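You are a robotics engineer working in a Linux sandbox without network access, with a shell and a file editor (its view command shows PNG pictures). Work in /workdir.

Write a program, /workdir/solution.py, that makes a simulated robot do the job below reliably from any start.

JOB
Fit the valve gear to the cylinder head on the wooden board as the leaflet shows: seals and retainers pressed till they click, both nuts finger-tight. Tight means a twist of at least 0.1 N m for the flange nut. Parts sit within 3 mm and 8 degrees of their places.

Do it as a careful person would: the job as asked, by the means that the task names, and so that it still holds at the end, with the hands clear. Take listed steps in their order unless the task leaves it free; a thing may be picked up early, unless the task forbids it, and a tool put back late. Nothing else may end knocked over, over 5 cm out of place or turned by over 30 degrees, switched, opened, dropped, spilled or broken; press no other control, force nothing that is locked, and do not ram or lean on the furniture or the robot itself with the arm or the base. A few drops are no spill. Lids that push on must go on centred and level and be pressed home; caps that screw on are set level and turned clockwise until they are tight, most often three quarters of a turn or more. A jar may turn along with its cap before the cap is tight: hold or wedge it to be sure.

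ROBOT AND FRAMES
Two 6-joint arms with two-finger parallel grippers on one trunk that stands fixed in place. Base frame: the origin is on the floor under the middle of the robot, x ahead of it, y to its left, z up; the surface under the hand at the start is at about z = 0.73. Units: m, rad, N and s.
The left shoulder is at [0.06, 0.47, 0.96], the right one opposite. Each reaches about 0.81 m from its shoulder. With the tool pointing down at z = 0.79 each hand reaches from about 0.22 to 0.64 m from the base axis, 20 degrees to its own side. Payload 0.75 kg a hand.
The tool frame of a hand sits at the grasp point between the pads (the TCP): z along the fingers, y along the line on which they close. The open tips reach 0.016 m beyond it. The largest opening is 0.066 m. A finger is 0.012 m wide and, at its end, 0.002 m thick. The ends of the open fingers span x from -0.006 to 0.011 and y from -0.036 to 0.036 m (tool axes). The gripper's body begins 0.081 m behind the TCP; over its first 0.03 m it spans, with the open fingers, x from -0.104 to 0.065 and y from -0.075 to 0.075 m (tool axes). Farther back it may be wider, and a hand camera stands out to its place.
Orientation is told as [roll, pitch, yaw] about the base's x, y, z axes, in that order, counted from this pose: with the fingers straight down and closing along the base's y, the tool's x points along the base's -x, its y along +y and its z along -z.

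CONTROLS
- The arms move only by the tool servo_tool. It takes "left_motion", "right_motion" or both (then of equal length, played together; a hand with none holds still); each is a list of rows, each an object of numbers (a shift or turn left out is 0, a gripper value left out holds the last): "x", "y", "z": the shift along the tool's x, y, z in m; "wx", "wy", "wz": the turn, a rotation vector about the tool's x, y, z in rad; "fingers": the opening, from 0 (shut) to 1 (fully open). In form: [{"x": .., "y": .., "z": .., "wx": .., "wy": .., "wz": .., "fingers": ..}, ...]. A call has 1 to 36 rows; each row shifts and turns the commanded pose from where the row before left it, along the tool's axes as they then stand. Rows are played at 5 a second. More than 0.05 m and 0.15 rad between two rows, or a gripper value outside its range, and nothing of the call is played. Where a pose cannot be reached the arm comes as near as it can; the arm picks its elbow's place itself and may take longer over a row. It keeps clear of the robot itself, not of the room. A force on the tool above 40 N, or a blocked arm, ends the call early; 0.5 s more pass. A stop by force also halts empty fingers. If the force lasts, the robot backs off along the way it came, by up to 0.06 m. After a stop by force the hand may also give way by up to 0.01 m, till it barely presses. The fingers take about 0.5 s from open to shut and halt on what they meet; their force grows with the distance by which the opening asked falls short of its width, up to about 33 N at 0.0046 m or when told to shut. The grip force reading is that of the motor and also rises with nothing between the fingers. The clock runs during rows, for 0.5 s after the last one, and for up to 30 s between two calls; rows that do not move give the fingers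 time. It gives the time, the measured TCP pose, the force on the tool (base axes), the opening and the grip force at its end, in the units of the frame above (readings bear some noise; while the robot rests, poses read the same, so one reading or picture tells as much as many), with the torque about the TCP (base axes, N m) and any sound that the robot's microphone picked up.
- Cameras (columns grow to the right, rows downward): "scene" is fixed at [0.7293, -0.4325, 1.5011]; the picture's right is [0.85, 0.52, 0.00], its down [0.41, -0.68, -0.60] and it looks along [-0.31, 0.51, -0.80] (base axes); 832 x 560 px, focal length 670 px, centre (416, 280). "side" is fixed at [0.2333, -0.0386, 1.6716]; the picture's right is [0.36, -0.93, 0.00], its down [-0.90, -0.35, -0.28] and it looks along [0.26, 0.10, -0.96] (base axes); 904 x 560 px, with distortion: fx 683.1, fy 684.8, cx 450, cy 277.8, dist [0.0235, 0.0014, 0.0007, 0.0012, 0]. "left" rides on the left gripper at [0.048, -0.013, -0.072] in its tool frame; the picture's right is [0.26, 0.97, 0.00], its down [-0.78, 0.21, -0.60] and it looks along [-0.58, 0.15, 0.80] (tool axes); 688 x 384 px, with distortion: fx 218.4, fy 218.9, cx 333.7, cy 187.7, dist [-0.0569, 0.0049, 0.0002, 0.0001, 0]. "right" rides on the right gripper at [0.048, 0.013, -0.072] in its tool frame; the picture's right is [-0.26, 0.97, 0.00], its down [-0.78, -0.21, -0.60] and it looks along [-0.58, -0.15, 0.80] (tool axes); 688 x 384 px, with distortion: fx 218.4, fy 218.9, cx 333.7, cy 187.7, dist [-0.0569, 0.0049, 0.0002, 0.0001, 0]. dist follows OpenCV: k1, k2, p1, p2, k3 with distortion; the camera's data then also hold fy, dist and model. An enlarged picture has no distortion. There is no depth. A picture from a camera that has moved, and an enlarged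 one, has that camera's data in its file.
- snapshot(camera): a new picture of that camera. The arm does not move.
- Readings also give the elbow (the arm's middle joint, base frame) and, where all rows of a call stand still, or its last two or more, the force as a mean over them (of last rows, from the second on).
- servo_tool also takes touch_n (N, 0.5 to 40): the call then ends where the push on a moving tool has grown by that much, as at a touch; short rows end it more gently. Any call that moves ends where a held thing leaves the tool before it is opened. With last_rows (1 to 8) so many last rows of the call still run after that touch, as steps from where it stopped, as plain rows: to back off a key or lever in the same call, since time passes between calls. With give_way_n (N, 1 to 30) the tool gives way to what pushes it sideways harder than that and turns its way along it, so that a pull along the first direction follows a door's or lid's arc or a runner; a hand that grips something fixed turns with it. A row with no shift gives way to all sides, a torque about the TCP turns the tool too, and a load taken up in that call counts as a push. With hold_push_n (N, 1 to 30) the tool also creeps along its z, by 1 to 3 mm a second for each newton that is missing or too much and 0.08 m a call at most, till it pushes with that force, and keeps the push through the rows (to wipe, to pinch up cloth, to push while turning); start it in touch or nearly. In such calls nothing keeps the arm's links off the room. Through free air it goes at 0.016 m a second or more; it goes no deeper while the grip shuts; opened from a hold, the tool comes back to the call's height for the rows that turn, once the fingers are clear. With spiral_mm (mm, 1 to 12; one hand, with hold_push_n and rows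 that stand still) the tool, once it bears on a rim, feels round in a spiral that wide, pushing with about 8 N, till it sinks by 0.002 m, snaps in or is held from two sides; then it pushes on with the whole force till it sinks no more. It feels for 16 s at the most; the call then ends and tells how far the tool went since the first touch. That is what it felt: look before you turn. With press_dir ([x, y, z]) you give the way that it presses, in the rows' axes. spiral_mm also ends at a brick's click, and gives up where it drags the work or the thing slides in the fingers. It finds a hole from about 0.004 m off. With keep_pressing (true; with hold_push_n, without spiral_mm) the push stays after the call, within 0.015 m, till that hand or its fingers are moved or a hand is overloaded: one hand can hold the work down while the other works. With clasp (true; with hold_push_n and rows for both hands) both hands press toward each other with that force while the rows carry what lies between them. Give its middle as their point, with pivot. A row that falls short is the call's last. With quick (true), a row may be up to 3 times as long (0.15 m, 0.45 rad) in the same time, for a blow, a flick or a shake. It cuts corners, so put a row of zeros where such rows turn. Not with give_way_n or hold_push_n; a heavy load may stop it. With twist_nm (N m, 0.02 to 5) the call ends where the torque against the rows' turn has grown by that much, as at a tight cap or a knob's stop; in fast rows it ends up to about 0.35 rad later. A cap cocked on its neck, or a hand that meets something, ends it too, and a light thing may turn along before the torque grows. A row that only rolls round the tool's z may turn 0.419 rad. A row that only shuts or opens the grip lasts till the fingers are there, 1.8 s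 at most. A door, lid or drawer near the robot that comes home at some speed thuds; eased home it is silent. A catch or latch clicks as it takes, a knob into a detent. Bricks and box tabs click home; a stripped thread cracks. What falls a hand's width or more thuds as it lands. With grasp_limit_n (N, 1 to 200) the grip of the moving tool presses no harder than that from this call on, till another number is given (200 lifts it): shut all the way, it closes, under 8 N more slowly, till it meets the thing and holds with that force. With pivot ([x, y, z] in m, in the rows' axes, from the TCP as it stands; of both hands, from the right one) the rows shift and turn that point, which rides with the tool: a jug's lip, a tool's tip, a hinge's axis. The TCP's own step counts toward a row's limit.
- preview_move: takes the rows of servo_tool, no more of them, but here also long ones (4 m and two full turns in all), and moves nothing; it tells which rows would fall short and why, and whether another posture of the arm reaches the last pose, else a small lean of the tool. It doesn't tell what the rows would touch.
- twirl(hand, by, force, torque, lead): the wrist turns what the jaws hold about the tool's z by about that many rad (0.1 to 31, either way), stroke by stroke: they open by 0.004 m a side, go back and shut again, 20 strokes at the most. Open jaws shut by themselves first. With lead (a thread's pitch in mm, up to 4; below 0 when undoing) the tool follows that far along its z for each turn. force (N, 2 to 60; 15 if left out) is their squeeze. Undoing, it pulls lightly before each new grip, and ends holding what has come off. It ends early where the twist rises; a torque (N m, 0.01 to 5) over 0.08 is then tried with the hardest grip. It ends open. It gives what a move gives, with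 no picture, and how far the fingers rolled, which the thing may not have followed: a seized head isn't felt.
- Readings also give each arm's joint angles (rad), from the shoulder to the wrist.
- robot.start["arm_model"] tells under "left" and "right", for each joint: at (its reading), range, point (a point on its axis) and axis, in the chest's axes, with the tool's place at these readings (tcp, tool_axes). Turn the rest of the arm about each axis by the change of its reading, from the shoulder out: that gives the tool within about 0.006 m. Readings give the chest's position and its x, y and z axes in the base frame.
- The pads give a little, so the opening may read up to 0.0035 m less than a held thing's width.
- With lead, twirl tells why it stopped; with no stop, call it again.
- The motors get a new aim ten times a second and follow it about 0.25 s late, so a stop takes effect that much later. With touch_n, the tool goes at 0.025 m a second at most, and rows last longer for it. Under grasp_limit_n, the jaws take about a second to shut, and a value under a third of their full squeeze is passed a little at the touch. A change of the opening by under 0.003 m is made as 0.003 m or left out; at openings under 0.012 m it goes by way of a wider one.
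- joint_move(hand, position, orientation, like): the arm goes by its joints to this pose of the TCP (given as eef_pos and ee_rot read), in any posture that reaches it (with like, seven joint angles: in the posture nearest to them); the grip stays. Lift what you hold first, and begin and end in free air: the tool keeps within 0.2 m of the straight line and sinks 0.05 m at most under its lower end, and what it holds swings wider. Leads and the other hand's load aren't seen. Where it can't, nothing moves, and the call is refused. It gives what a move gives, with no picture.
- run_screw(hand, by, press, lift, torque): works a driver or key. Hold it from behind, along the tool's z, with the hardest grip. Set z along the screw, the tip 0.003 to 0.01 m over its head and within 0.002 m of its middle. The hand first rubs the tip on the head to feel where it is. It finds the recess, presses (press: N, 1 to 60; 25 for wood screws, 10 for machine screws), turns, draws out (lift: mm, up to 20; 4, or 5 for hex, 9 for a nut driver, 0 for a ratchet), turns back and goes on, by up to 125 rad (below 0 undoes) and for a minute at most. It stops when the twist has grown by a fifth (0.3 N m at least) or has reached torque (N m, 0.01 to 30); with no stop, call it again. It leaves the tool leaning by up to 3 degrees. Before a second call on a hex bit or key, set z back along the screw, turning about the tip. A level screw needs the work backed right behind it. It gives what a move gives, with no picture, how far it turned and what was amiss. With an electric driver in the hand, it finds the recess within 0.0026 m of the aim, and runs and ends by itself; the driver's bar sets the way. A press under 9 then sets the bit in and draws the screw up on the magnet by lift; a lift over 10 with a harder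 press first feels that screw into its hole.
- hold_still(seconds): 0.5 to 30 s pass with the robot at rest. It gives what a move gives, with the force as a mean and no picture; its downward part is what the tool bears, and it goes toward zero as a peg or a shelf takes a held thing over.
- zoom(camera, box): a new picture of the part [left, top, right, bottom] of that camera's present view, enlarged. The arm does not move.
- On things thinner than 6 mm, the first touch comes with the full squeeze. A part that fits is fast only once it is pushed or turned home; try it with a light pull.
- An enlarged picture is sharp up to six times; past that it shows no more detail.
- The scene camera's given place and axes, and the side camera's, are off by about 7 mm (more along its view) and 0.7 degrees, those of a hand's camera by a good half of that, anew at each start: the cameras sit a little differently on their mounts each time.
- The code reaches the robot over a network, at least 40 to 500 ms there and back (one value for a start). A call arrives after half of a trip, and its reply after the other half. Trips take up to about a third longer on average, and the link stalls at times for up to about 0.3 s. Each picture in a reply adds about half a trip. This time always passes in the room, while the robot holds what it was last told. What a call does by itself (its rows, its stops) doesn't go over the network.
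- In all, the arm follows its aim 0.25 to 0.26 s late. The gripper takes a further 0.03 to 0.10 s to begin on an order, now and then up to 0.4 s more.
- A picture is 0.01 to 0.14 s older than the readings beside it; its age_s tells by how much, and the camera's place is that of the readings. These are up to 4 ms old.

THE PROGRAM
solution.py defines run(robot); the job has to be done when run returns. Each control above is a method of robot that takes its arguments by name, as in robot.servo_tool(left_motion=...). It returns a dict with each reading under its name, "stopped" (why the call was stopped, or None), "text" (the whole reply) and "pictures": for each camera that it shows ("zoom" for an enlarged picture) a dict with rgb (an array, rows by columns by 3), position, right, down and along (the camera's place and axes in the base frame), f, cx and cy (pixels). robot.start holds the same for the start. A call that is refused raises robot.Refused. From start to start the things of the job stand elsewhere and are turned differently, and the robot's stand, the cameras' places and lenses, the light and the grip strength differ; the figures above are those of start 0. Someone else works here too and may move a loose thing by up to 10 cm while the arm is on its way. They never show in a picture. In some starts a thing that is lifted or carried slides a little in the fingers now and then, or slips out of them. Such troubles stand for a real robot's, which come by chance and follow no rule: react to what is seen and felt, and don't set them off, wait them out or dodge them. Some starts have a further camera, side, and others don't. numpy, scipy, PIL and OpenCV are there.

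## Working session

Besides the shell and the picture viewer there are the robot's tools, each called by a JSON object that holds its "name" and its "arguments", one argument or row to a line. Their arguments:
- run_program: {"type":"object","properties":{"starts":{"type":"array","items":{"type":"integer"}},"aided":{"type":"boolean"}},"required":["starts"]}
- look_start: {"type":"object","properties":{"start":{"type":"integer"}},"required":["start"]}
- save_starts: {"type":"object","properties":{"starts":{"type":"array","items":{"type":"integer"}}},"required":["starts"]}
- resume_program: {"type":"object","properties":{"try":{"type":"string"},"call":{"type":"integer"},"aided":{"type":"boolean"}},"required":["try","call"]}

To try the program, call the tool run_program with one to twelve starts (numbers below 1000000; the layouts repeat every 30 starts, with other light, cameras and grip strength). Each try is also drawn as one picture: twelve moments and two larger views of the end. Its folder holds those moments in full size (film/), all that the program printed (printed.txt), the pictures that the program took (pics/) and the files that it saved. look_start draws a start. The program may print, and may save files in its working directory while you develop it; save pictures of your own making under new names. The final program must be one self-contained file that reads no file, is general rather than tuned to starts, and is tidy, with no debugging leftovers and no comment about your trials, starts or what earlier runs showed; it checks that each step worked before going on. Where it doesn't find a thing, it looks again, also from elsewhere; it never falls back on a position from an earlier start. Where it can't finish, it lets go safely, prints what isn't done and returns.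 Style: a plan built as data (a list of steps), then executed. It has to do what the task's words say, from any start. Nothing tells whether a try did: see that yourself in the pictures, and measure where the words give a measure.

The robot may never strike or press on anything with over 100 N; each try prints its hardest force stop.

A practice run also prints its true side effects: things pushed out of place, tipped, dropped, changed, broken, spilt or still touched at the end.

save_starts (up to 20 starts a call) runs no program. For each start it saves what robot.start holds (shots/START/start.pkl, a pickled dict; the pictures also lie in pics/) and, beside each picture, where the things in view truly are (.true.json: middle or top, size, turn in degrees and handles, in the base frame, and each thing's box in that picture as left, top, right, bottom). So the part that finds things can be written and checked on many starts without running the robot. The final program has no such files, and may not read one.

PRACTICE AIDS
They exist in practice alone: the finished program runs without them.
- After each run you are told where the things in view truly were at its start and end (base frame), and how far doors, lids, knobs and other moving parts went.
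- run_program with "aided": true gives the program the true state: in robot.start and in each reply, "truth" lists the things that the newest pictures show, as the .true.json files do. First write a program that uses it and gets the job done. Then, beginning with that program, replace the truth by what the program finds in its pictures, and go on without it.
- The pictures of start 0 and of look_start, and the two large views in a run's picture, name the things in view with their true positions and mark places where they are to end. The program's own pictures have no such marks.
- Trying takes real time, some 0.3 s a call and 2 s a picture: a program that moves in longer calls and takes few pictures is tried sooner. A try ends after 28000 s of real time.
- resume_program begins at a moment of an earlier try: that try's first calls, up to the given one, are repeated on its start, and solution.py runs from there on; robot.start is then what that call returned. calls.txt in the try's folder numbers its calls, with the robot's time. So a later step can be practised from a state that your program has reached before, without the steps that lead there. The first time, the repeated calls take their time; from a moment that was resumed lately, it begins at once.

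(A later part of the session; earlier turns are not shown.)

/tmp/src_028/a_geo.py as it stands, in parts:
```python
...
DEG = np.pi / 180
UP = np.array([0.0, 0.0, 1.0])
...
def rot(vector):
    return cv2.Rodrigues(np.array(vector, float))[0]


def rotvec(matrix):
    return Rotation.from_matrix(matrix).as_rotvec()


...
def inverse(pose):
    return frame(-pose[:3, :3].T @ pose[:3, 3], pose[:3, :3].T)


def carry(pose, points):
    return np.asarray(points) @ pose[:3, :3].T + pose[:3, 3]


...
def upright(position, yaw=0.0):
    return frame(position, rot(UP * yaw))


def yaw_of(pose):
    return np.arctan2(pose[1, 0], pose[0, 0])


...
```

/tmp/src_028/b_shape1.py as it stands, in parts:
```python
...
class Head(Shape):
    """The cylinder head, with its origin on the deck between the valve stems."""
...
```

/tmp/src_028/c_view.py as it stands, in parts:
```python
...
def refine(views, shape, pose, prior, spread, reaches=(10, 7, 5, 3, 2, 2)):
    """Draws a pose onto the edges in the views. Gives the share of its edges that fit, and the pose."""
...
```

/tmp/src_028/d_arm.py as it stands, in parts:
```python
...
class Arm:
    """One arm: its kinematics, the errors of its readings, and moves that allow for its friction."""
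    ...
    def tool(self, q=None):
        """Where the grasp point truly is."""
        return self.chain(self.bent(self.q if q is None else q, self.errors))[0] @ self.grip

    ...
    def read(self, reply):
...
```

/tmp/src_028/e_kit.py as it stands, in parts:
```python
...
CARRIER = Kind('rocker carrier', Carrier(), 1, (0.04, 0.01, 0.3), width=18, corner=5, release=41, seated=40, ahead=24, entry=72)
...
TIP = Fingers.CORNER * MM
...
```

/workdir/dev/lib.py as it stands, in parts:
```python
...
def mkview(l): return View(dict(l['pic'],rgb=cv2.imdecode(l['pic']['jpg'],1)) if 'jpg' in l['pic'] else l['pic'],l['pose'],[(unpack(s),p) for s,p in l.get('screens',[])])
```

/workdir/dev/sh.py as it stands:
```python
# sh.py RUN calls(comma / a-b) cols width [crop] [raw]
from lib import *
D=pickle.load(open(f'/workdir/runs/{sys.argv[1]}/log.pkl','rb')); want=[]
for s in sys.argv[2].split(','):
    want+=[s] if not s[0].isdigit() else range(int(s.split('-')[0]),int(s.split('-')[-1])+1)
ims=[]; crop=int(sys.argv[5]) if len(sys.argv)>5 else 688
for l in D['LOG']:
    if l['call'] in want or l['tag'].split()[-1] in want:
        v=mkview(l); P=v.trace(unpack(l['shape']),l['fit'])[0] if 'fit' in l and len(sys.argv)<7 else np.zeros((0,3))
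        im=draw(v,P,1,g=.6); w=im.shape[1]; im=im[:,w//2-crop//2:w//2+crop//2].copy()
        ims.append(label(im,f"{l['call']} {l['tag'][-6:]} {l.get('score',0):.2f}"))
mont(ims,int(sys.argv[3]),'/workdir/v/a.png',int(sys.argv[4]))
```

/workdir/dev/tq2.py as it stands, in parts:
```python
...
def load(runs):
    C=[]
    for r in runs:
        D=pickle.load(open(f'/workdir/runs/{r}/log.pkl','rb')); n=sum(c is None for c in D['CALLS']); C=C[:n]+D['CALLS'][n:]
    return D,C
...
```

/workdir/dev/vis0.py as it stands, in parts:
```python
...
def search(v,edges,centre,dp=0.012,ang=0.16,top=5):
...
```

View /workdir/v/a.png

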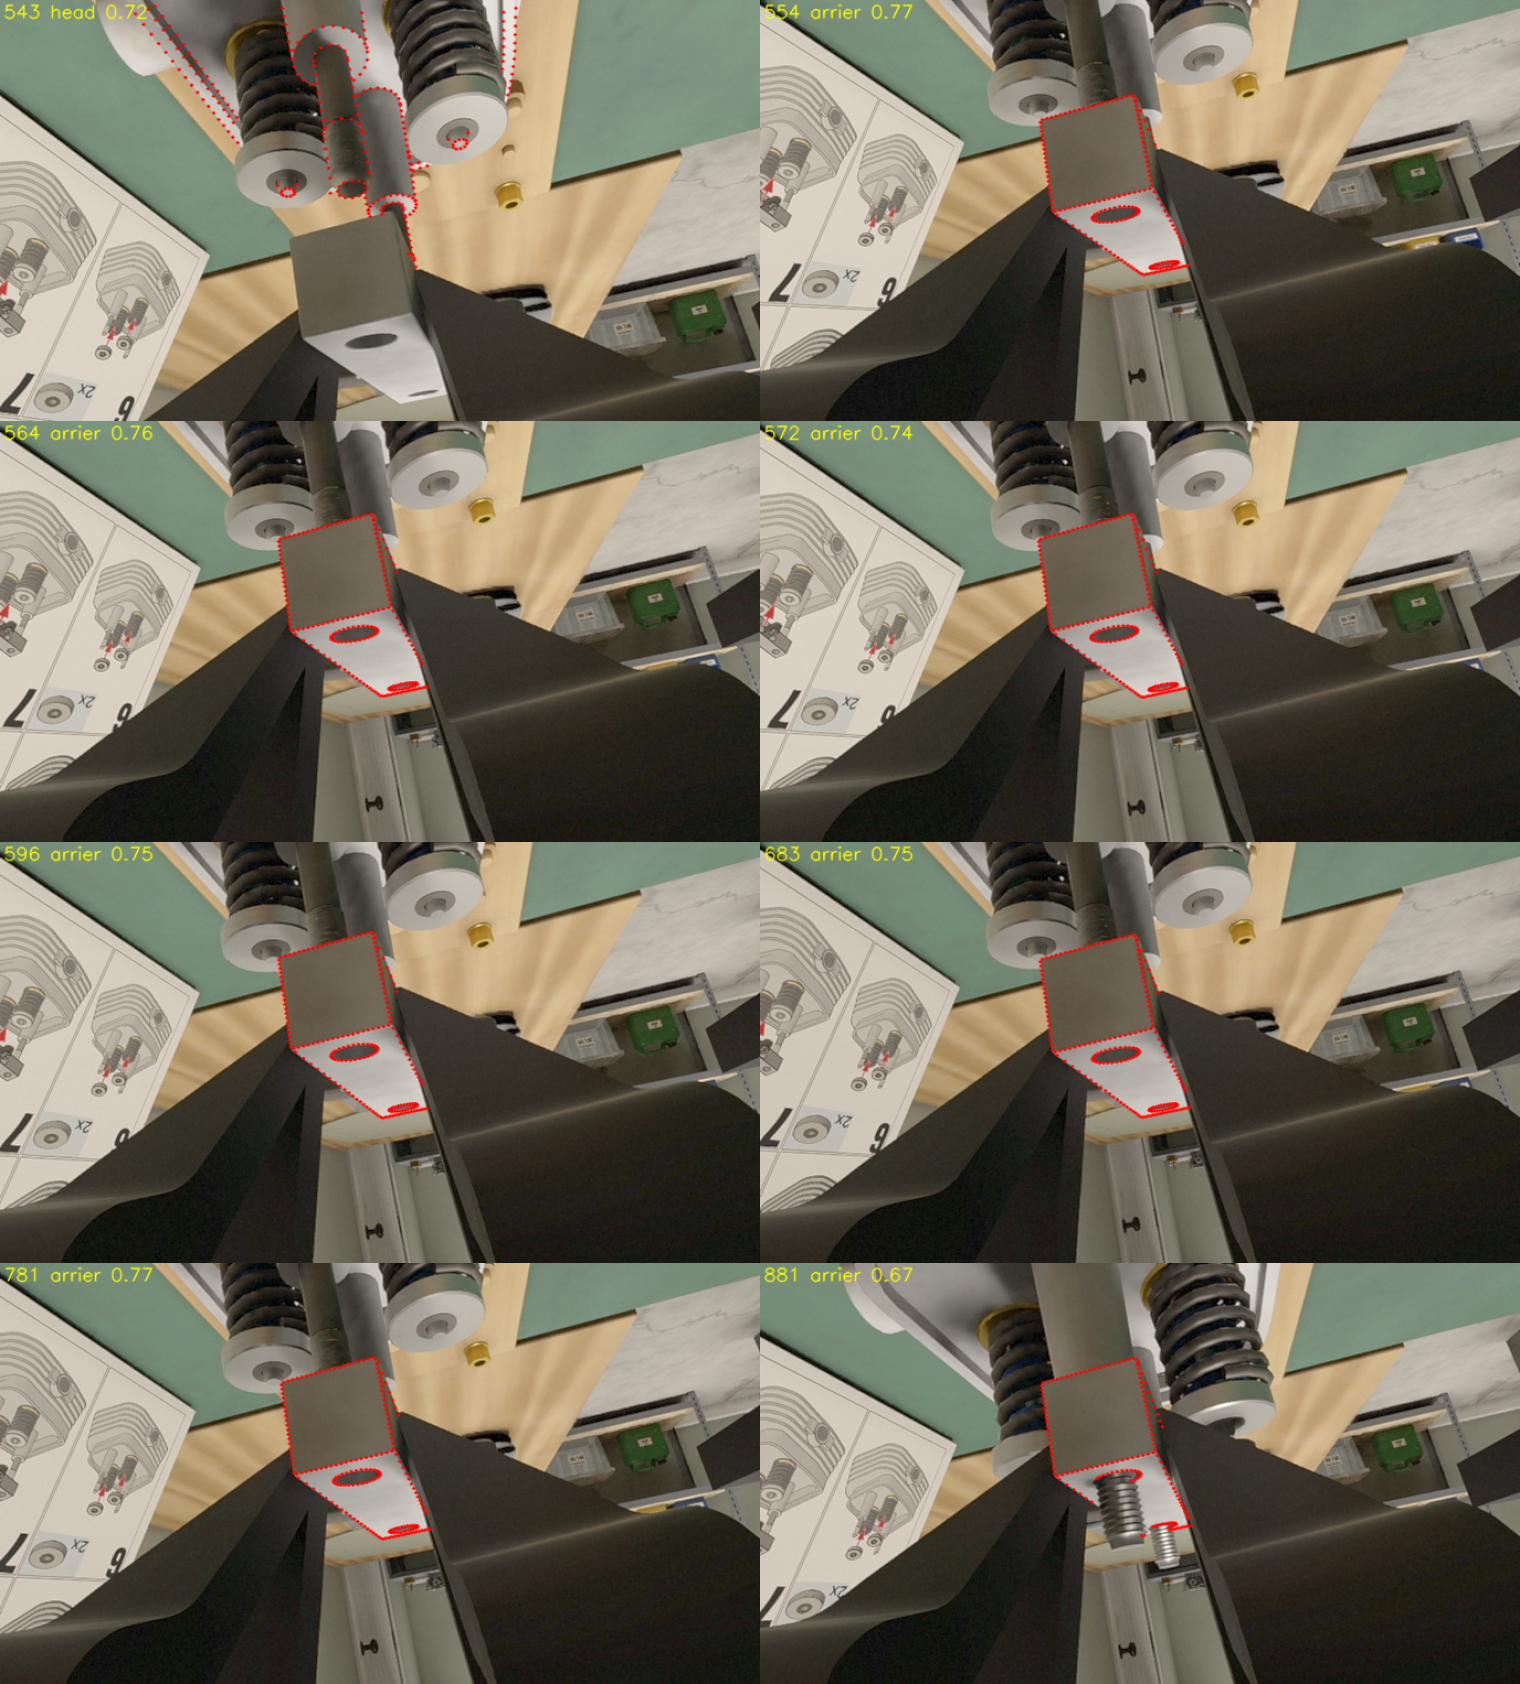

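```bash
cd /workdir/dev && cat > t44.py <<'E'
from lib import *
np.set_printoptions(precision=1)
head=Head()
for r in sys.argv[1:]:
    D=pickle.load(open(f'/workdir/runs/{r}/log.pkl','rb')); downs={int(n.split()[0]):n for n in D['NOTES'] if ' down ' in n}; hp=None; print(r)
    for l in D['LOG']:
        if l['tag']=='head': hp=upright(l['fit'][:3,3],yaw_of(l['fit'])); hl=l
        if l['tag']=='rocker carrier' and l['call'] in downs:
            v=mkview(l); v.screens=[s for s in v.screens if not isinstance(s[0],Head)]+[(CARRIER.shape,l['fit'])]
            sc,p=refine([v],head,hp,hp,[0.002]*3+[0.005,0.005,0.02],(8,6,4,3,2,2))
            def offs(h):
                rel=inverse(h)@l['fit']; e=carry(rel,np.array([[0,-.032,0],[0,.032,0]]))*1e3; e=e[np.argsort(e[:,1])]-[[0,-32,0],[0,32,0]]; return e.ravel(),rotvec(rel[:3,:3]@rot(UP*np.pi*(rel[0,0]<0)))/DEG
            print(l['call'],downs[l['call']].split()[2][0],'kin',*offs(hp),' pic',round(sc,2),*offs(p))
E
python3 t44.py 028_start13 028_start14 028_start15 028_start16 028_start17 028_start18 028_start19 028_start20 028_start21 028_start22
```

```text
028_start13
554 F kin [ 0.1 -0.1 70.8  0.5 -0.1 72.5] [ 1.5 -0.3 -0.4]  pic 0.67 [ 0.7  0.2 71.1  1.1  0.2 72.7] [ 1.4 -0.3 -0.4]
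564 F kin [-0.4 -0.9 71.1 -0.3 -0.9 72.4] [ 1.2 -0.3 -0.2]  pic 0.68 [-0.3 -1.2 71.1 -0.1 -1.2 72.3] [ 1.1 -0.2 -0.1]
572 F kin [ 1.2 -0.9 71.1  1.6 -1.  72.1] [ 0.9 -0.5 -0.3]  pic 0.69 [ 1.1 -1.4 71.   1.5 -1.4 72. ] [ 0.9 -0.4 -0.4]
583 F kin [-0.4 -1.5 71.2 -0.3 -1.5 72. ] [ 0.7 -0.2 -0.1]  pic 0.64 [-0.1 -2.  71.   0.1 -2.  71.8] [ 0.7 -0.1 -0.1]
596 F kin [-0.9 -0.1 71.  -0.7 -0.1 72.1] [ 1.  -0.1 -0.2]  pic 0.67 [-1.2 -0.3 71.1 -1.  -0.3 72.1] [ 1.  -0.1 -0.2]
606 F kin [ 0.1 -1.4 71.   0.3 -1.4 72.4] [ 1.3 -0.4 -0.2]  pic 0.68 [ 0.3 -1.6 71.   0.5 -1.6 72.4] [ 1.2 -0.4 -0.2]
613 F kin [ 1.7 -1.1 74.1  1.9 -1.1 74.3] [ 0.3 -0.5 -0.1]  pic 0.68 [ 1.2 -1.8 73.9  1.3 -1.8 74. ] [ 0.1 -0.5 -0.1]
625 F kin [-0.  -1.9 74.   0.3 -1.9 74.7] [ 0.7 -0.3 -0.3]  pic 0.69 [ 0.  -1.7 74.4  0.3 -1.7 75.1] [ 0.5 -0.3 -0.3]
634 F kin [-1.  -2.9 72.5 -1.  -2.9 72.9] [ 0.3 -0.3  0. ]  pic 0.68 [-1.4 -3.2 72.7 -1.4 -3.2 73. ] [ 0.2 -0.3  0. ]
641 F kin [ 1.2 -1.2 75.   1.5 -1.2 75.6] [ 0.5 -0.6 -0.2]  pic 0.68 [ 0.7 -1.9 74.9  1.  -1.9 75.3] [ 0.4 -0.6 -0.3]
683 F kin [ 0.3 -0.5 71.   0.3 -0.5 72.2] [ 1.1 -0.2 -0.1]  pic 0.67 [ 0.5 -0.2 71.1  0.7 -0.2 72.3] [ 1.  -0.2 -0.1]
696 F kin [ 0.  -0.2 71.2  0.1 -0.3 72.9] [ 1.6 -0.4 -0.1]  pic 0.65 [-0.1 -0.8 71.   0.  -0.8 72.7] [ 1.5 -0.3 -0.1]
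707 F kin [ 0.8 -0.5 74.6  0.7 -0.5 75.6] [ 0.8 -0.7  0.1]  pic 0.66 [ 0.2 -1.4 74.5  0.1 -1.4 75.3] [ 0.7 -0.6  0.1]
723 F kin [ 0.2 -1.6 70.6  0.2 -1.7 72.3] [ 1.5 -1.2 -0. ]  pic 0.68 [ 0.3 -1.4 71.1  0.4 -1.4 72.7] [ 1.5 -1.1 -0.1]
735 F kin [ 0.5 -0.4 76.1  0.6 -0.4 77.8] [ 1.6 -1.2 -0.1]  pic 0.66 [-0.1 -1.3 75.7 -0.1 -1.3 77.3] [ 1.5 -1.2 -0.1]
781 F kin [-0.8 -0.3 71.3 -0.9 -0.3 72.5] [1.1 0.1 0.1]  pic 0.66 [-0.8 -0.4 71.1 -0.8 -0.4 72.3] [1.  0.1 0. ]
794 F kin [ 0.3 -0.7 70.8  0.4 -0.8 72.4] [ 1.4 -0.1 -0.1]  pic 0.66 [ 0.3 -1.1 71.   0.3 -1.1 72.4] [ 1.3 -0.1 -0.1]
802 F kin [-0.  -1.2 77.   0.1 -1.2 77.3] [ 0.3 -0.6 -0.1]  pic 0.64 [-0.4 -1.8 77.  -0.4 -1.8 77.2] [ 0.2 -0.5 -0. ]
811 F kin [-0.1 -1.3 70.8  0.1 -1.3 73.1] [ 2.1 -0.6 -0.2]  pic 0.67 [ 0.2 -1.1 71.   0.5 -1.1 73.2] [ 2.  -0.6 -0.3]
821 F kin [ 0.  -0.7 75.8 -0.1 -0.7 75.3] [-0.5 -1.6  0.1]  pic 0.61 [-0.6 -1.5 75.8 -0.7 -1.5 75.1] [-0.6 -1.6  0.1]
829 F kin [ 1.6 -1.6 83.   1.6 -1.6 85.3] [ 2.  -0.2  0.1]  pic 0.6 [ 0.5 -2.8 82.3  0.5 -2.8 84.3] [ 1.8 -0.3  0. ]
881 T kin [-1.9 -0.2 40.3 -1.8 -0.3 41.2] [ 0.8 -0.1 -0.1]  pic 0.69 [-0.3  1.3 40.3 -0.4  1.3 41. ] [ 0.6 -0.1  0. ]
028_start14
593 F kin [ 1.2 -0.1 71.   1.4 -0.2 71.8] [ 0.7 -0.3 -0.2]  pic 0.71 [ 1.   0.  71.1  1.1  0.  71.7] [ 0.6 -0.3 -0.1]
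602 F kin [ 0.7 -0.5 71.1  1.1 -0.5 72.4] [ 1.2 -0.  -0.3]  pic 0.69 [ 0.7 -0.9 71.   1.1 -0.9 72.3] [ 1.2 -0.  -0.3]
621 T kin [ 0.3  0.4 39.6  0.   0.4 40.4] [0.8 0.4 0.2]  pic 0.71 [ 0.5  1.2 39.6  0.2  1.2 40.2] [0.5 0.3 0.3]
028_start15
604 T kin [-0.8  0.1 39.5 -0.7  0.1 40.6] [ 1.  -0.1 -0.1]  pic 0.66 [-0.4  1.1 39.4 -0.5  1.1 40.5] [ 1.  -0.2  0.1]
028_start16
644 F kin [ 1.7  0.9 71.7  1.9  0.9 71.7] [ 0.  -0.  -0.1]  pic 0.68 [ 1.6  0.8 71.6  1.7  0.8 71.7] [ 0.1 -0.  -0.1]
653 F kin [ 2.4  1.3 71.4  2.7  1.3 71.4] [ 0.   0.  -0.3]  pic 0.71 [ 2.6  1.3 71.6  2.9  1.3 71.6] [ 0.   0.  -0.2]
663 F kin [ 3.1  2.4 71.6  3.5  2.4 71.6] [-0.  -0.3 -0.3]  pic 0.71 [ 3.2  2.2 71.7  3.5  2.2 71.7] [ 0.  -0.3 -0.3]
680 T kin [ 0.7 -0.7 39.8  0.6 -0.7 40.1] [ 0.3 -0.2  0. ]  pic 0.73 [ 0.7 -0.5 39.9  0.6 -0.5 40.3] [ 0.3 -0.2  0.1]
028_start17
778 F kin [ 0.5  1.3 66.1  0.3  1.3 66.4] [ 0.3 -0.5  0.1]  pic 0.7 [ 0.8  1.4 66.1  0.6  1.4 66.4] [ 0.2 -0.5  0.2]
797 T kin [ 1.2  0.5 39.5  1.   0.5 39.8] [ 0.3 -0.4  0.1]  pic 0.66 [ 0.7  0.6 39.4  0.5  0.6 39.6] [ 0.2 -0.5  0.2]
028_start18
632 T kin [-1.5 -1.1 39.8 -1.6 -1.1 40.2] [0.4 0.1 0. ]  pic 0.68 [-0.8 -0.2 39.7 -0.9 -0.2 39.8] [0.2 0.  0.1]
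028_start19
575 F kin [-1.   0.7 55.6 -0.9  0.7 57.2] [ 1.4 -0.3 -0. ]  pic 0.73 [-0.5  1.1 55.2 -0.4  1.1 56.8] [ 1.4 -0.3 -0. ]
592 T kin [-1.3 -1.9 40.  -0.  -1.9 39.9] [-0.1 -0.3 -1.2]  pic 0.71 [-0.3  0.4 40.1 -0.3  0.4 39.8] [-0.3 -0.3 -0. ]
028_start20
715 T kin [-0.4 -0.6 41.9 -0.4 -0.6 41.6] [-0.3 -0.  -0. ]  pic 0.71 [-0.5 -0.2 41.8 -0.5 -0.2 41.5] [-0.3 -0.1  0. ]
028_start21
600 T kin [-0.9 -0.1 39.8 -1.  -0.1 40.4] [ 0.5 -0.1  0.1]  pic 0.7 [-0.4  1.1 39.8 -0.6  1.1 40.4] [ 0.5 -0.2  0.2]
028_start22
656 F kin [ 3.4  0.3 71.8  4.   0.3 72.1] [ 0.3 -0.1 -0.5]  pic 0.67 [ 3.4  0.6 71.7  3.9  0.6 71.9] [ 0.3 -0.1 -0.4]
676 T kin [ 0.2 -0.2 40.5  0.3 -0.2 40.8] [ 0.3 -0.4 -0.1]  pic 0.68 [ 0.2  0.5 39.9  0.1  0.5 40.2] [ 0.2 -0.4  0.1]
```

```bash
cd /workdir/dev && cat > t45.py <<'E'
from lib import *
np.set_printoptions(precision=1)
r,side,a,b=sys.argv[1],sys.argv[2],int(sys.argv[3]),int(sys.argv[4])
D=pickle.load(open(f'/workdir/runs/{r}/log.pkl','rb'))
st=[s for s in D['STATES'].values() if s['call']<=a][-1]
class L: start=D['start']
arm=Arm(L,side); arm.__dict__.update([d for d in st['arms'] if d['name']==side][0])
hp=st['head']; held=None
logs={l['call']:l for l in D['LOG']}
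for i in range(st['call'],b):
    n,kw,rep=D['CALLS'][i]
    if n=='servo_tool' and side+'_motion' in kw: arm.read(rep)
    l=logs.get(i+1)
    if l and l['tag']=='head': hp=upright(l['fit'][:3,3],yaw_of(l['fit']))
    elif l and 'fit' in l: held=inverse(arm.tool())@l['fit']
    if i+1>=a:
        if n=='servo_tool' and side+'_motion' in kw:
            p=inverse(hp)@arm.tool()@held
            print(i+1,len(kw[side+'_motion']),'foot',p[:3,3]*1e3,'tip',carry(inverse(hp)@arm.tool(),TIP)*1e3,'q',(arm.q*1e3).round().astype(int),rep[side+'_contact_force'],rep[side+'_grip_width'],rep['stopped'] or '')
        elif l: print(i+1,l['tag'],round(l.get('score',0),2))
E
python3 t45.py 028_start16 right 632 670; for r in ../runs/028_*; do sed -n '/MARK 13 /,/MARK 14 /p' $r/notes.txt | grep " hold " | head -2 | cut -c6-80 | tr '\n' ';'; echo; done
```

```text
632 1 foot [  55.3 -169.6  -71.8] tip [  54.9 -205.7  -50.1] q [  263  1088   928   779  1116 -1723] [-18.4, -5.8, 5.5] 0.03 
633 2 foot [  56.3 -168.7  -72.5] tip [  55.7 -204.8  -50.7] q [  265  1093   921   778  1116 -1716] [-20.0, -6.6, 5.7] 0.0175 
634 rocker carrier 0.76
635 6 foot [  55.5 -183.2  -38.7] tip [  54.5 -206.4  -33.7] q [  265  1051   941   761  1131 -1696] [19.5, 5.5, -9.6] 0.0175 
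636 21 foot [ 2.  -1.5 86.2] tip [  0.7 -24.7  91.3] q [  596  1037   536   583  1242 -1127] [11.6, 6.7, 1.9] 0.0175 
637 rocker carrier 0.8
638 head 0.76
639 6 foot [ 0.7  0.5 76.5] tip [ -0.5 -22.8  81.3] q [  597  1033   582   605  1204 -1164] [4.0, 3.4, 3.1] 0.0175 
640 1 foot [ 1.5 -0.4 72.5] tip [  0.4 -23.7  77.3] q [  595  1037   587   607  1198 -1171] [4.8, 3.2, 3.5] 0.0175 
641 1 foot [ 1.9  0.3 71.8] tip [  0.7 -23.   76.5] q [  595  1037   593   613  1190 -1175] [7.2, 3.6, 5.6] 0.0175 
642 5 foot [ 2.5  1.6 72.1] tip [  1.2 -21.7  76.6] q [  594  1036   598   623  1181 -1176] [1.5, 0.0, 7.5] 0.0175 
643 5 foot [ 1.8  1.  72.1] tip [  0.6 -22.3  76.6] q [  594  1036   597   622  1186 -1176] [-19.2, -13.2, 2.7] 0.0175 
644 rocker carrier 0.77
645 4 foot [ 2.6  1.9 71.8] tip [  1.4 -21.3  76.7] q [  594  1047   575   620  1195 -1173] [-23.0, -15.1, 1.0] 0.0175 
646 head 0.72
647 8 foot [ 0.3  0.1 73.2] tip [ -0.8 -23.2  78.1] q [  593  1031   601   623  1191 -1178] [-3.9, -3.5, 1.7] 0.0175 
648 7 foot [ 1.6 -1.2 74.4] tip [  0.2 -24.4  79.5] q [  593  1025   606   616  1187 -1173] [-4.1, -2.6, 2.2] 0.0175 
649 7 foot [ 0.7 -0.2 73.8] tip [ -0.3 -23.4  78.7] q [  592  1039   583   623  1203 -1175] [-2.4, -0.9, 2.2] 0.0175 
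650 1 foot [ 1.2  0.  72.6] tip [  0.1 -23.2  77.5] q [  592  1039   589   625  1196 -1180] [5.5, 4.3, 2.7] 0.0175 
651 1 foot [ 1.8  0.4 71.7] tip [  0.6 -22.9  76.4] q [  589  1037   599   637  1186 -1185] [11.6, 6.2, 7.0] 0.0175 
652 5 foot [ 2.4  1.6 71.9] tip [  1.1 -21.7  76.5] q [  591  1038   599   637  1180 -1185] [-16.6, -11.7, 1.9] 0.0175 
653 rocker carrier 0.8
654 4 foot [ 4.1  2.  71.5] tip [  2.6 -21.1  76.6] q [  591  1050   574   632  1189 -1176] [3.9, 2.0, 1.4] 0.0175 
655 head 0.73
656 8 foot [ 0.7  0.9 73.6] tip [ -0.6 -22.1  78.8] q [  592  1035   596   634  1193 -1178] [-9.0, -6.3, 1.2] 0.0175 
657 7 foot [ 3.8 -0.3 79. ] tip [  2.4 -23.3  83.9] q [  588  1023   605   637  1183 -1192] [3.9, 2.0, 3.3] 0.0175 
658 7 foot [ 1.2  0.6 75.8] tip [ -0.2 -22.5  80.9] q [  591  1024   611   637  1183 -1190] [1.1, 1.2, 3.0] 0.0175 
659 1 foot [ 1.8  0.1 72.9] tip [  0.5 -23.   78. ] q [  590  1028   614   637  1179 -1196] [3.7, 3.0, 3.7] 0.0175 
660 1 foot [ 2.   0.3 71.3] tip [  0.7 -22.8  76.4] q [  590  1029   618   641  1173 -1199] [-1.3, -0.5, 3.8] 0.0175 
661 1 foot [ 2.8  1.2 71.7] tip [  1.3 -21.9  76.6] q [  589  1027   623   649  1165 -1204] [8.7, 5.3, 7.4] 0.0175 
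662 5 foot [ 3.7  2.4 71.7] tip [  2.2 -20.7  76.4] q [  588  1027   628   658  1155 -1210] [4.0, 2.5, 7.8] 0.0175 
663 rocker carrier 0.81
664 4 foot [ 5.3  3.2 71.9] tip [  4.1 -19.9  76.5] q [  588  1035   615   658  1154 -1206] [5.4, 4.0, 4.0] 0.0175 
665 head 0.74
666 8 foot [ 0.8 -1.2 75.8] tip [ -0.1 -24.3  80.5] q [  585  1000   668   665  1150 -1227] [3.9, 3.4, 3.5] 0.0175 
667 7 foot [ 0.9 -0.2 76.1] tip [ -0.1 -23.3  80.8] q [  585  1007   655   667  1156 -1223] [3.7, 2.8, 3.3] 0.0175 
668 1 foot [ 0.4 -0.8 71.9] tip [ -0.5 -23.9  76.6] q [  585  1005   672   670  1145 -1232] [3.9, 3.4, 2.8] 0.0175 
669 1 foot [ 0.5  0.  70.8] tip [ -0.5 -23.1  75.4] q [  584  1005   680   679  1137 -1236] [3.5, 2.2, 4.8] 0.0175 
670 5 foot [-0.7  0.1 66.1] tip [ -1.7 -23.1  70.7] q [  586  1007   690   681  1130 -1244] [0.0, 0.4, 1.7] 0.0175 
hold 0.71 0.0174 [-8.6  0.1 35.2] [-2.  -1.   0.9  0.8 -0.2 -8.5];hold 0.77 0.0174 [-9.5 -0.2 36.4] [-0.9 -0.3  1.2  0.6 -3.4 -2.1];
hold 0.71 0.0175 [-8.3  0.2 34.8] [-1.4  0.   0.  -2.4 -0.7 -3.4];hold 0.75 0.0175 [-9.1 -0.  35.9] [-0.8 -0.2  1.  -0.9 -2.4 -1.7];
hold 0.69 0.0175 [-6.8  0.3 34.9] [ -0.5  -1.1   0.7  -8.4   2.3 -12. ];hold 0.72 0.0175 [-7.2  0.1 35.6] [-0.4 -0.1  0.7  1.1 -1.1  0.3];
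hold 0.76 0.0175 [-6.8  0.1 34.3] [-0.4 -0.3  0.  -9.3  1.9  5.2];hold 0.8 0.0175 [-6.8  0.1 34.2] [ 0.  -0.  -0.   1.5  0.4 -0.5];
hold 0.7 0.0177 [-7.2  0.6 33. ] [ -0.4  -0.6  -0.5 -12.9   2.3 -13.5];hold 0.67 0.0177 [-7.4  0.5 33.2] [-0.2 -0.1  0.2  0.5 -2.2  4.8];
hold 0.73 0.0177 [-7.7 -0.5 34. ] [-0.1 -0.7  1.2 14.4 -2.1 15.7];hold 0.76 0.0177 [-7.9 -0.4 34.4] [-0.2  0.1  0.4 -5.6  0.3  3.3];
hold 0.75 0.0178 [-8.3  0.1 35.5] [-0.7 -1.3  0.4  1.6  3.1  0.1];hold 0.77 0.0178 [-9.1 -0.  36.7] [-0.8 -0.1  1.2 -3.5 -2.4 -0.5];
hold 0.74 0.0176 [-7.6  0.  34. ] [-0.1 -1.1  0.7  1.   3.2  4.4];hold 0.79 0.0176 [-7.9  0.  34.2] [-0.3 -0.   0.2 -0.1 -2.5  0.7];
hold 0.71 0.0174 [-6.5 -0.1 35.4] [-0.  -0.6  0.2  1.4  3.1 -6.5];hold 0.77 0.0174 [-7.2 -0.3 36.3] [-0.7 -0.2  0.9 -2.  -1.3 -0.6];
hold 0.72 0.0175 [-8.9  0.6 33.4] [ -1.2  -0.4  -0.6 -10.3   6.5 -16.5];hold 0.71 0.0175 [-9.3  0.5 33.9] [-0.4 -0.1  0.5 -1.7 -0.6  3.1];
```

```bash
cd /workdir/dev && cat > t46.py <<'E'
import sys,re,glob,collections
for r in sorted(glob.glob(f'/workdir/runs/{sys.argv[1]}_*')):
    out=[];cur=None
    for l in open(r+'/notes.txt'):
        m=re.search(r'MARK (\d+)',l)
        if m: cur=[m.group(1),'']; out.append(cur)
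        if ' down False' in l: cur[1]+='x'
        if ' down True' in l: cur[1]+='o'
        if 'TROUBLE' in l: cur[1]+='!'
    print(r[-7:],' '.join(f'{b:5s}' for a,b in out[3:-1]))
E
python3 t46.py 028; python3 t46.py 025; cd ..; grep -B22 -A30 "TROUBLE.*passed its limit" runs/028_start17/notes.txt | cut -c1-170
```

```text
start13 o     o     o     o     o     xo    o     o     o     o     xxxxxxxxxx!xxxxx!xxxxxx!o o     o!   
start14 o     o     o     o     o     xo    o     o     xo    o     xxo   o     o    
start15 o     xo    o     o     o     o     o     xxo   o     o     o     o     o    
start16 xo    xo    o     !o    xxxo  o     o     o     xo    o     xxxo  o     o    
start17 o     o     o     o     x!o   xxo   o     xxxxxxxo x!o   o     xo    o     o    
start18 o     o     o     !o    o     o     o     o     x!o   o     o     o     o    
start19 o     o     o     o     o     o     o     xo    o     o     xo    o     o    
start20 o     o     o     o     xxxxo o     xxo   o     o     o!xo  o     o     o    
start21 o     o     o     o     xo    xo    xxo   o     oo    o     o     o     o!   
start22 x!    o     xo    o     x     xo    o     xxxo  x!o   x     xo    o     o!   
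start10 o     o     o     o     o     xxo   xxxxo xxo   o     o     o     o     o    
start11 o     o     o     o     o     xo    xxo   o     o     o     o     o     o    
start13 o     o     o     xxxxo o     o     xxxxo xxxxxxo o     o    
_start4 o     o     o     o     o     xxo   o     o     o     o     o     o     o    
_start6 o     o     o     o     o     o     xo    o     o     o     o     o     o!   
_start7 o     o     o     o     o     xo    o     o     o     o     o     o     o    
_start8 o     o     o     o     o     xo    xxo   !o    o     o     o     o     o    
_start9 o     o     o     o     xxo   xxxo  o     xo    o     x     o     o     xo   
 285   hover [-6.9  2.1 10.9]
 286   hover [1.3 0.4 0.7]
 287   hover [-0.1  1.1 -0. ]
 288 see 0.53 0 [ -0.2   0.2   0.3   0.7   1.5 131. ]
 288   hover [ 0.6  0.7 -0.7]
 295   at [ 1.1  0.5 -0.7 -0.8  1.1 -1.2]
 297 hold 0.55 0.0172 [17.5  0.  32.3] [-0.2  0.8 -0.6  5.5 -1.5 11.6]
 298 bring 0.9 308
 300 hold 0.61 0.0172 [17.5 -0.1 32.3] [ -0.   -0.1   0.1  -3.   -1.1 -11.9]
 301 head 0.65 [-0.4 -0.4 -0.8  0.1  0.7 -0.4]
 301   hover [-1.2  0.6  4.8]
 302   hover [-0.7  2.  -3.8]
 303   hover [ 0.3 -1.1  5.3]
 304   hover [ 0.9 -1.1  1.8]
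 305   hover [-0.5  2.  -8.4]
 306   hover [-1.8  2.3 -4.1]
 307   hover [-0.1 -0.9  4.2]
 323 hold 0.6 0.0172 [18.3 -0.1 31.8] [ 0.8 -0.1 -0.5 24.8 41.3 34.7]
 323 down False [25.  -0.6 16.6] lag 3.6
 325 head 0.66 [ 0.3 -0.7  0.1  0.1  0.3 -0.4]
 325   hover [ 1.6 -1.  -4.4]
 326 STOP stopped in row 4 (left hand): the force on the tool passed its limit at 40 N (the readings are from after the stop); the commanded pose is now the measured one
 326 TROUBLE the left arm was stopped: stopped in row 4 (left hand): the force on the tool passed its limit at 40 N (the readings are from after the stop); the commanded 
 329   hover [-2.   1.4  3.2]
 330   hover [ 1.5  0.1 -1. ]
 331   hover [-0.8 -0.4  1.6]
 332   hover [-1.2  0.2 -0.4]
 333   hover [-0.  0.  0.]
 342 ends [0.62, 0.46]
 342 find head 0.62 [-2.8  1.4  0.5  0.7  1.8 55.4]
 342 choose inner spring (24.0, 0.0) [(3.5, 'r', 35), (3.7, 'r', 40), (4.6, 'l', 35)]
 346 see 0.61 0 [ -0.1  -1.1   0.3  -0.9  -0.  777.5]
 346   hover [ 2.1 -6.5  8.4]
 347   hover [-2.  -1.4 -0.3]
 348   hover [1.3 1.4 1.5]
 349   hover [-0.6 -1.4 -1. ]
 350   hover [-2.1  0.5  0. ]
 351   hover [ 1.9 -0.4 -1.9]
 352   hover [ 0.1 -1.2  0.8]
 353 see 0.63 0 [ 0.   0.3  0.3 -0.9 -0.3  6.2]
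 353   hover [ 0.7 -1.   0.6]
 359   at [-1.1  0.2  0.7  1.9 -4.4  4. ]
 361 hold 0.62 0.0172 [18.7  0.  32.8] [-0.2  0.8 -0.5 -1.   2.3 -8.4]
 362 bring 0.9 48
 364 hold 0.71 0.0172 [18.7 -0.  32.9] [  0.   -0.1   0.  -11.3  -2.  -16.4]
 365 head 0.7 [-0.2  0.1  0.3  0.   0.6 -1. ]
 365   hover [-1.2 -2.7  4.9]
 366   hover [ 0.6 -0.4 -1. ]
 383 hold 0.62 0.0172 [19.  -0.2 32.8] [ 0.3 -0.1 -0.1 23.5 12.8 25.3]
 383 down True [24.1  0.7  3.2] lag -0.6
 386 head 0.69 [ 0.1 -0.2  0.1 -0.2  0.3  0.1]
 387 on post 0.56 [23.6  0.5  2. ] [-5.  -3.1]
 387 MARK 8 fit inner spring 2 of 2
```

```bash
cd /workdir/dev && python3 t45.py 028_start17 left 300 329; python3 sh.py 028_start17 323,325 2 688
```

```text
300 inner spring 0.61
301 head 0.65
302 6 foot [23.9  2.1 45.7] tip [23.2  2.  65.3] q [ 695  962  695  143  990 -213] [7.6, -4.5, 2.4] 0.0172 
303 7 foot [25.  -1.  54.8] tip [24.2 -0.8 74.4] q [ 695  955  684  150  993 -202] [4.8, -3.2, 4.2] 0.0172 
304 7 foot [25.5 -1.  51.3] tip [24.7 -0.8 70.9] q [ 694  959  686  152  986 -209] [1.7, -1.1, 5.1] 0.0172 
305 7 foot [24.1  2.1 41.1] tip [23.5  2.2 60.7] q [ 692  961  712  152  970 -211] [9.1, -7.7, 3.2] 0.0172 
306 8 foot [22.8  2.4 45.4] tip [22.1  2.3 65. ] q [ 695  958  703  145  988 -209] [8.5, -6.4, 2.8] 0.0172 
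307 7 foot [24.5 -0.8 53.7] tip [23.7 -0.8 73.3] q [ 697  958  679  143  998 -204] [7.2, -5.3, 4.2] 0.0172 
308 7 foot [23.8 -1.7 56.4] tip [22.9 -1.5 76. ] q [ 698  947  693  147  989 -206] [1.8, -0.5, 3.6] 0.0172 
309 1 foot [23.  -1.8 52.5] tip [22.2 -1.6 72.1] q [ 698  948  704  150  978 -208] [2.8, -3.5, 5.3] 0.0172 
310 1 foot [24.2 -0.8 49.8] tip [23.4 -0.5 69.4] q [ 695  950  709  154  971 -215] [4.0, -3.4, 5.1] 0.0172 
311 1 foot [23.9  0.1 43.9] tip [23.2  0.3 63.5] q [ 694  958  712  155  967 -216] [-5.6, 4.6, 3.2] 0.0172 
312 1 foot [24.8  0.7 40.3] tip [24.1  0.9 59.9] q [ 692  964  712  157  963 -220] [-7.1, 6.0, 2.0] 0.0172 
313 1 foot [26.2  0.2 38.5] tip [25.4  0.4 58.2] q [ 692  968  712  157  954 -222] [-1.4, 0.2, 3.3] 0.0172 
314 1 foot [26.7 -0.1 35.1] tip [25.8  0.1 54.7] q [ 692  971  719  157  941 -222] [4.3, -3.7, 3.8] 0.0172 
315 1 foot [26.3  0.5 31.4] tip [25.5  0.7 51. ] q [ 691  971  730  159  931 -222] [5.3, -3.2, 4.3] 0.0172 
316 1 foot [25.4  0.8 26.8] tip [24.6  1.  46.4] q [ 692  972  744  159  918 -223] [6.1, -3.8, 4.3] 0.0172 
317 1 foot [24.   0.2 22.3] tip [23.3  0.4 41.9] q [ 694  977  748  159  913 -223] [-6.6, 4.4, 2.5] 0.0172 
318 1 foot [24.3 -0.2 19.6] tip [23.6  0.  39.2] q [ 694  982  747  161  908 -223] [-1.1, 0.0, 3.6] 0.0172 
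319 1 foot [24.7 -0.7 16.8] tip [23.9 -0.5 36.4] q [ 694  986  749  161  900 -225] [3.0, -2.9, 5.0] 0.0172 
320 1 foot [25.4 -1.3 16.4] tip [24.5 -0.9 36. ] q [ 694  984  757  164  887 -225] [10.8, -8.2, 11.6] 0.0172 
321 5 foot [25.3 -1.4 16.4] tip [24.5 -1.1 36. ] q [ 695  986  752  161  892 -223] [5.0, -2.9, 10.0] 0.0172 
322 5 foot [25.7 -1.3 16.3] tip [24.9 -1.  35.9] q [ 694  986  754  164  888 -223] [-2.9, 2.8, 6.3] 0.0172 
323 inner spring 0.6
324 4 foot [25.3 -1.  16.3] tip [25.3 -1.5 35.6] q [ 693  997  732  164  906 -223] [-23.4, 18.1, 4.0] 0.0172 
325 head 0.66
326 8 foot [22.7  1.6 12.7] tip [22.5  1.3 32. ] q [ 691  971  798  180  855 -244] [-16.9, 13.8, -0.6] 0.0172 stopped in row 4 (left hand): the force on the tool passed its limit at 40 N (the readings are from after the stop); the commanded pose is now the measured one
327 2 foot [22.9  0.7 14.2] tip [22.8  0.5 33.5] q [ 691  972  792  182  859 -244] [-16.1, 13.1, -0.8] 0.0172 
328 4 foot [22.6  1.3  6.8] tip [22.3  1.1 26.1] q [ 691  974  815  185  831 -248] [3.4, -2.2, 3.8] 0.0172 
329 24 foot [ -5.2 113.6 -40. ] tip [ -5.7 113.2 -20.8] q [ 661  718 1504 -333  405  574] [-1.5, 1.7, 4.2] 0.0172 
```

View /workdir/v/a.png

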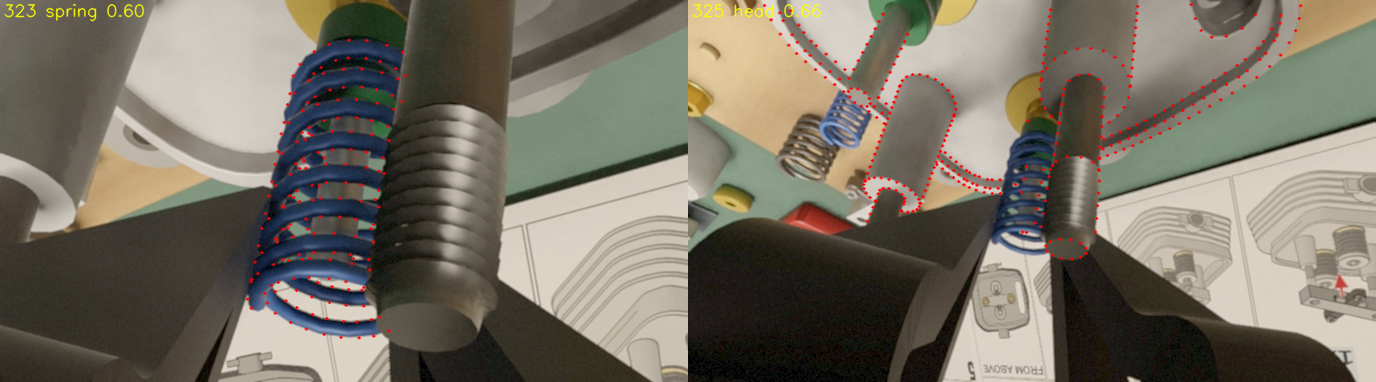

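```bash
cd /workdir && for s in 17 18 20 22; do echo == $s; grep -v hover runs/028_start$s/notes.txt | grep -B17 -A14 "TROUBLE the retainer" | grep -v " head 0" | cut -c1-130; done
```

```text
== 17
 617 on post 0.48 [-24.   -0.7   1.8] [-6.  -4.3]
 617 MARK 11 fit retainer 1 of 2
 617 choose retainer (24.0, 0.0) [(2.5, 'l', 30), (2.7, 'l', 35), (3.1, 'r', 35)]
 621 see 0.65 0 [ 0.5 -1.2 -0.9  0.6 -0.5  0.4]
 625 see 0.61 0 [-0.1  0.  -0.9  1.  -0.   1.9]
 630   at [ 0.6 -0.6  0.3  0.7 -2.5  3.6]
 632 hold 0.58 0.025 [ 9.3 -0.  19.5] [-0.3  0.  -0.3  0.   4.2  0.4]
 633 bring 0.6 306
 635 hold 0.56 0.025 [ 9.3 -0.  19.5] [ 0.  -0.   0.   0.2  3.4  1. ]
 647 hold 0.55 0.025 [ 9.5 -0.2 19.1] [  0.2  -0.1  -0.4  11.7  10.6 -12.4]
 647 down False [24.6 -1.3 35.1] lag 3.7
 651 on post 0.61 [24.1 -0.6 35.6] [-108.2    9.2]
 654 on post 0.66 [23.9 -0.6 35.6] [-107.6   14.4]
 654 TROUBLE the retainer is not seen in its place
 658 ends [0.64, 0.46]
 661 on post 0.6 [24.3 -0.7 35.5] [-106.2   19. ]
 672 hold 0.59 0.0252 [ 8.  -0.3 17.6] [  0.3  -0.8  -1.3 -24.4  -9.4  20.6]
 680 hold 0.56 0.025 [ 8.3 -0.3 17.3] [ 0.3  0.  -0.3 -9.  67.  -0.2]
 680 down True [24.2  0.6 34.1] lag -0.8
 684 on post 0.62 [24.1 -0.  32. ] [-1.4  1.7]
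 691 touch [ 0.8 -1.1  0.6] 0.012
 692 press 8 [ 0.6 -1.   0.4] [-6.83, 6.18, 7.73]
== 18
 466 on post 0.35 [-25.1   1.6   1.5] [ 0.6 -5.5]
 466 MARK 11 fit retainer 1 of 2
 466 choose retainer (24.0, 0.0) [(2.5, 'l', 35), (2.5, 'l', 30), (3.2, 'l', 40)]
 470 see 0.63 0 [-0.3 -0.7  0.1  0.3 -0.6  0.2]
 472 see 0.6 0 [-0.1  0.1 -0.   1.2  0.2 -0.1]
 476   at [ 0.3  0.1  0.5  2.4  5.2 -3.5]
 478 hold 0.57 0.0255 [ 8.5  0.1 20.6] [-1.1 -0.7  0.3  0.8  0.8 -0.8]
 479 bring 0.2 310
 481 hold 0.56 0.0255 [ 8.2  0.2 20.7] [ -0.2   0.1   0.1  -7.5 -14.8   1.2]
 495 hold 0.57 0.0252 [ 8.7 -0.  20.5] [  0.4  -0.2  -0.2  16.1 101.8 -16.1]
 495 down False [24.2 -0.1 34.8] lag 10.8
 499 on post 0.55 [23.9 -0.1 35.4] [51.2 71.7]
 502 on post 0.61 [23.7  0.  35.3] [56.8 83.8]
 502 TROUBLE the retainer is not seen in its place
 506 ends [0.65, 0.46]
 509 on post 0.61 [23.7  0.1 35.5] [53.5 84.7]
 518 hold 0.56 0.0249 [ 6.3  0.  18.6] [ -1.1  -0.    0.1 -11.6 -33.1   9.3]
 527 hold 0.56 0.0249 [ 6.1 -0.  19. ] [ -0.2  -0.    0.3  -0.5 -13.7  -4.6]
 527 down True [24.  -0.3 32.3] lag 2.3
 531 on post 0.59 [24.  -0.4 32.1] [-0.4  5.2]
 540 touch [ 0.7 -1.9  0.3] 0.0119
 541 press 8 [ 0.8 -2.   0.3] [-9.05, 8.56, 11.23]
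== 20
 576 HEARD snap
 576 pressed 16 [-0.6 -0.5 -0.6] [8.71, -7.52, 16.96]
 579 MARK 12 fit retainer 2 of 2
 579 choose retainer (-24.0, 0.0) [(2.6, 'r', 30), (3.0, 'r', 35), (3.1, 'r', 25)]
 583 see 0.64 0 [-0.1 -0.8  0.2 -0.5 -0.1 -0. ]
 587 see 0.61 0 [-0.4  0.1  0.2 -1.5  0.8  0.4]
 592   at [ 0.8 -0.5 -0.4  2.4 -3.2  1.8]
 594 hold 0.58 0.025 [ 7.7  0.  20.5] [-0.6 -1.1  0.7  3.4  5.2  3.2]
 595 bring 0.5 22
 597 hold 0.59 0.025 [ 7.6  0.  20.3] [ -0.2  -0.   -0.1   2.  -14.3  -2. ]
 615 hold 0.61 0.025 [ 8.2 -0.  19.7] [  0.6  -0.   -0.6   0.1 105.    0.2]
 615 down True [-23.6   0.2  35. ] lag 7.9
 619 on post 0.67 [-24.3  -0.1  35.1] [-61.8  83.3]
 622 on post 0.65 [-24.3   0.3  35.2] [-59.6  81.8]
 622 TROUBLE the retainer is not seen in its place
 626 ends [0.72, 0.5]
 629 on post 0.69 [-24.1  -0.2  35.1] [-58.6  82. ]
 643 hold 0.63 0.025 [ 8.3  0.  18.6] [-0.5  0.4  0.4 -0.7 -1.2 -4.1]
 657 hold 0.61 0.025 [ 8.5 -0.  18. ] [ 0.2 -0.1 -0.6  4.  69.4 -3. ]
 657 down False [-24.   -0.3  35.3] lag 6.9
 666 hold 0.58 0.025 [ 8.5 -0.  18. ] [-0.   0.  -0.1 -2.3 -0.1 -0.5]
 666 down True [-24.4  -0.4  34.1] lag 3.4
 670 on post 0.63 [-23.8  -0.3  32.3] [-2.8  2. ]
== 22
 491 on post 0.46 [-25.   -1.4   1.1] [ 1.2 -4.3]
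 491 MARK 11 fit retainer 1 of 2
 491 choose retainer (24.0, 0.0) [(2.7, 'l', 30), (2.8, 'l', 35), (3.4, 'r', 35)]
 495 see 0.69 0 [ 0.4 -1.8 -0.6 -0.  -0.7  0.3]
 497 see 0.65 0 [-0.1  0.1 -0.6  0.   0.4 -0.1]
 501   at [ 0.9 -0.7  0.1  1.   3.4 -2.1]
 503 hold 0.65 0.0255 [ 9.6  0.  19.3] [-0.1  0.  -0.3 -4.3 -3.8 -4.2]
 504 bring 0.9 309
 506 hold 0.62 0.0255 [ 9.6  0.  19.4] [-0.   0.   0.1 -4.6  0.4 -7.2]
 521 hold 0.61 0.0248 [10.3  0.2 18.8] [  0.7   0.2  -0.6 -21.3 -16.1   0.1]
 521 down False [24.8 -0.6 35.2] lag 6.9
 525 on post 0.67 [24.4 -0.3 35.2] [-65.7 -74.9]
 528 on post 0.68 [24.3 -0.5 35.3] [-66.1 -77.5]
 528 TROUBLE the retainer is not seen in its place
 532 ends [0.68, 0.5]
 535 on post 0.63 [24.7 -0.3 35.3] [-63.5 -71.6]
 547 hold 0.61 0.0248 [ 7.5  0.2 19. ] [-0.4 -1.2 -0.7 -3.  -8.8  2.9]
 557 hold 0.61 0.0248 [ 7.9  0.1 18.2] [  0.4  -0.1  -0.8   4.1  71.6 -19. ]
 557 down True [23.2  4.1 33.3] lag -0.8
 561 on post 0.7 [24.4 -0.1 32.1] [-1.4  0.5]
 570 touch [-0.5 -1.6 -0.2] 0.0129
 571 press 8 [-0.  -1.6 -0.8] [3.28, -2.37, 11.68]
```

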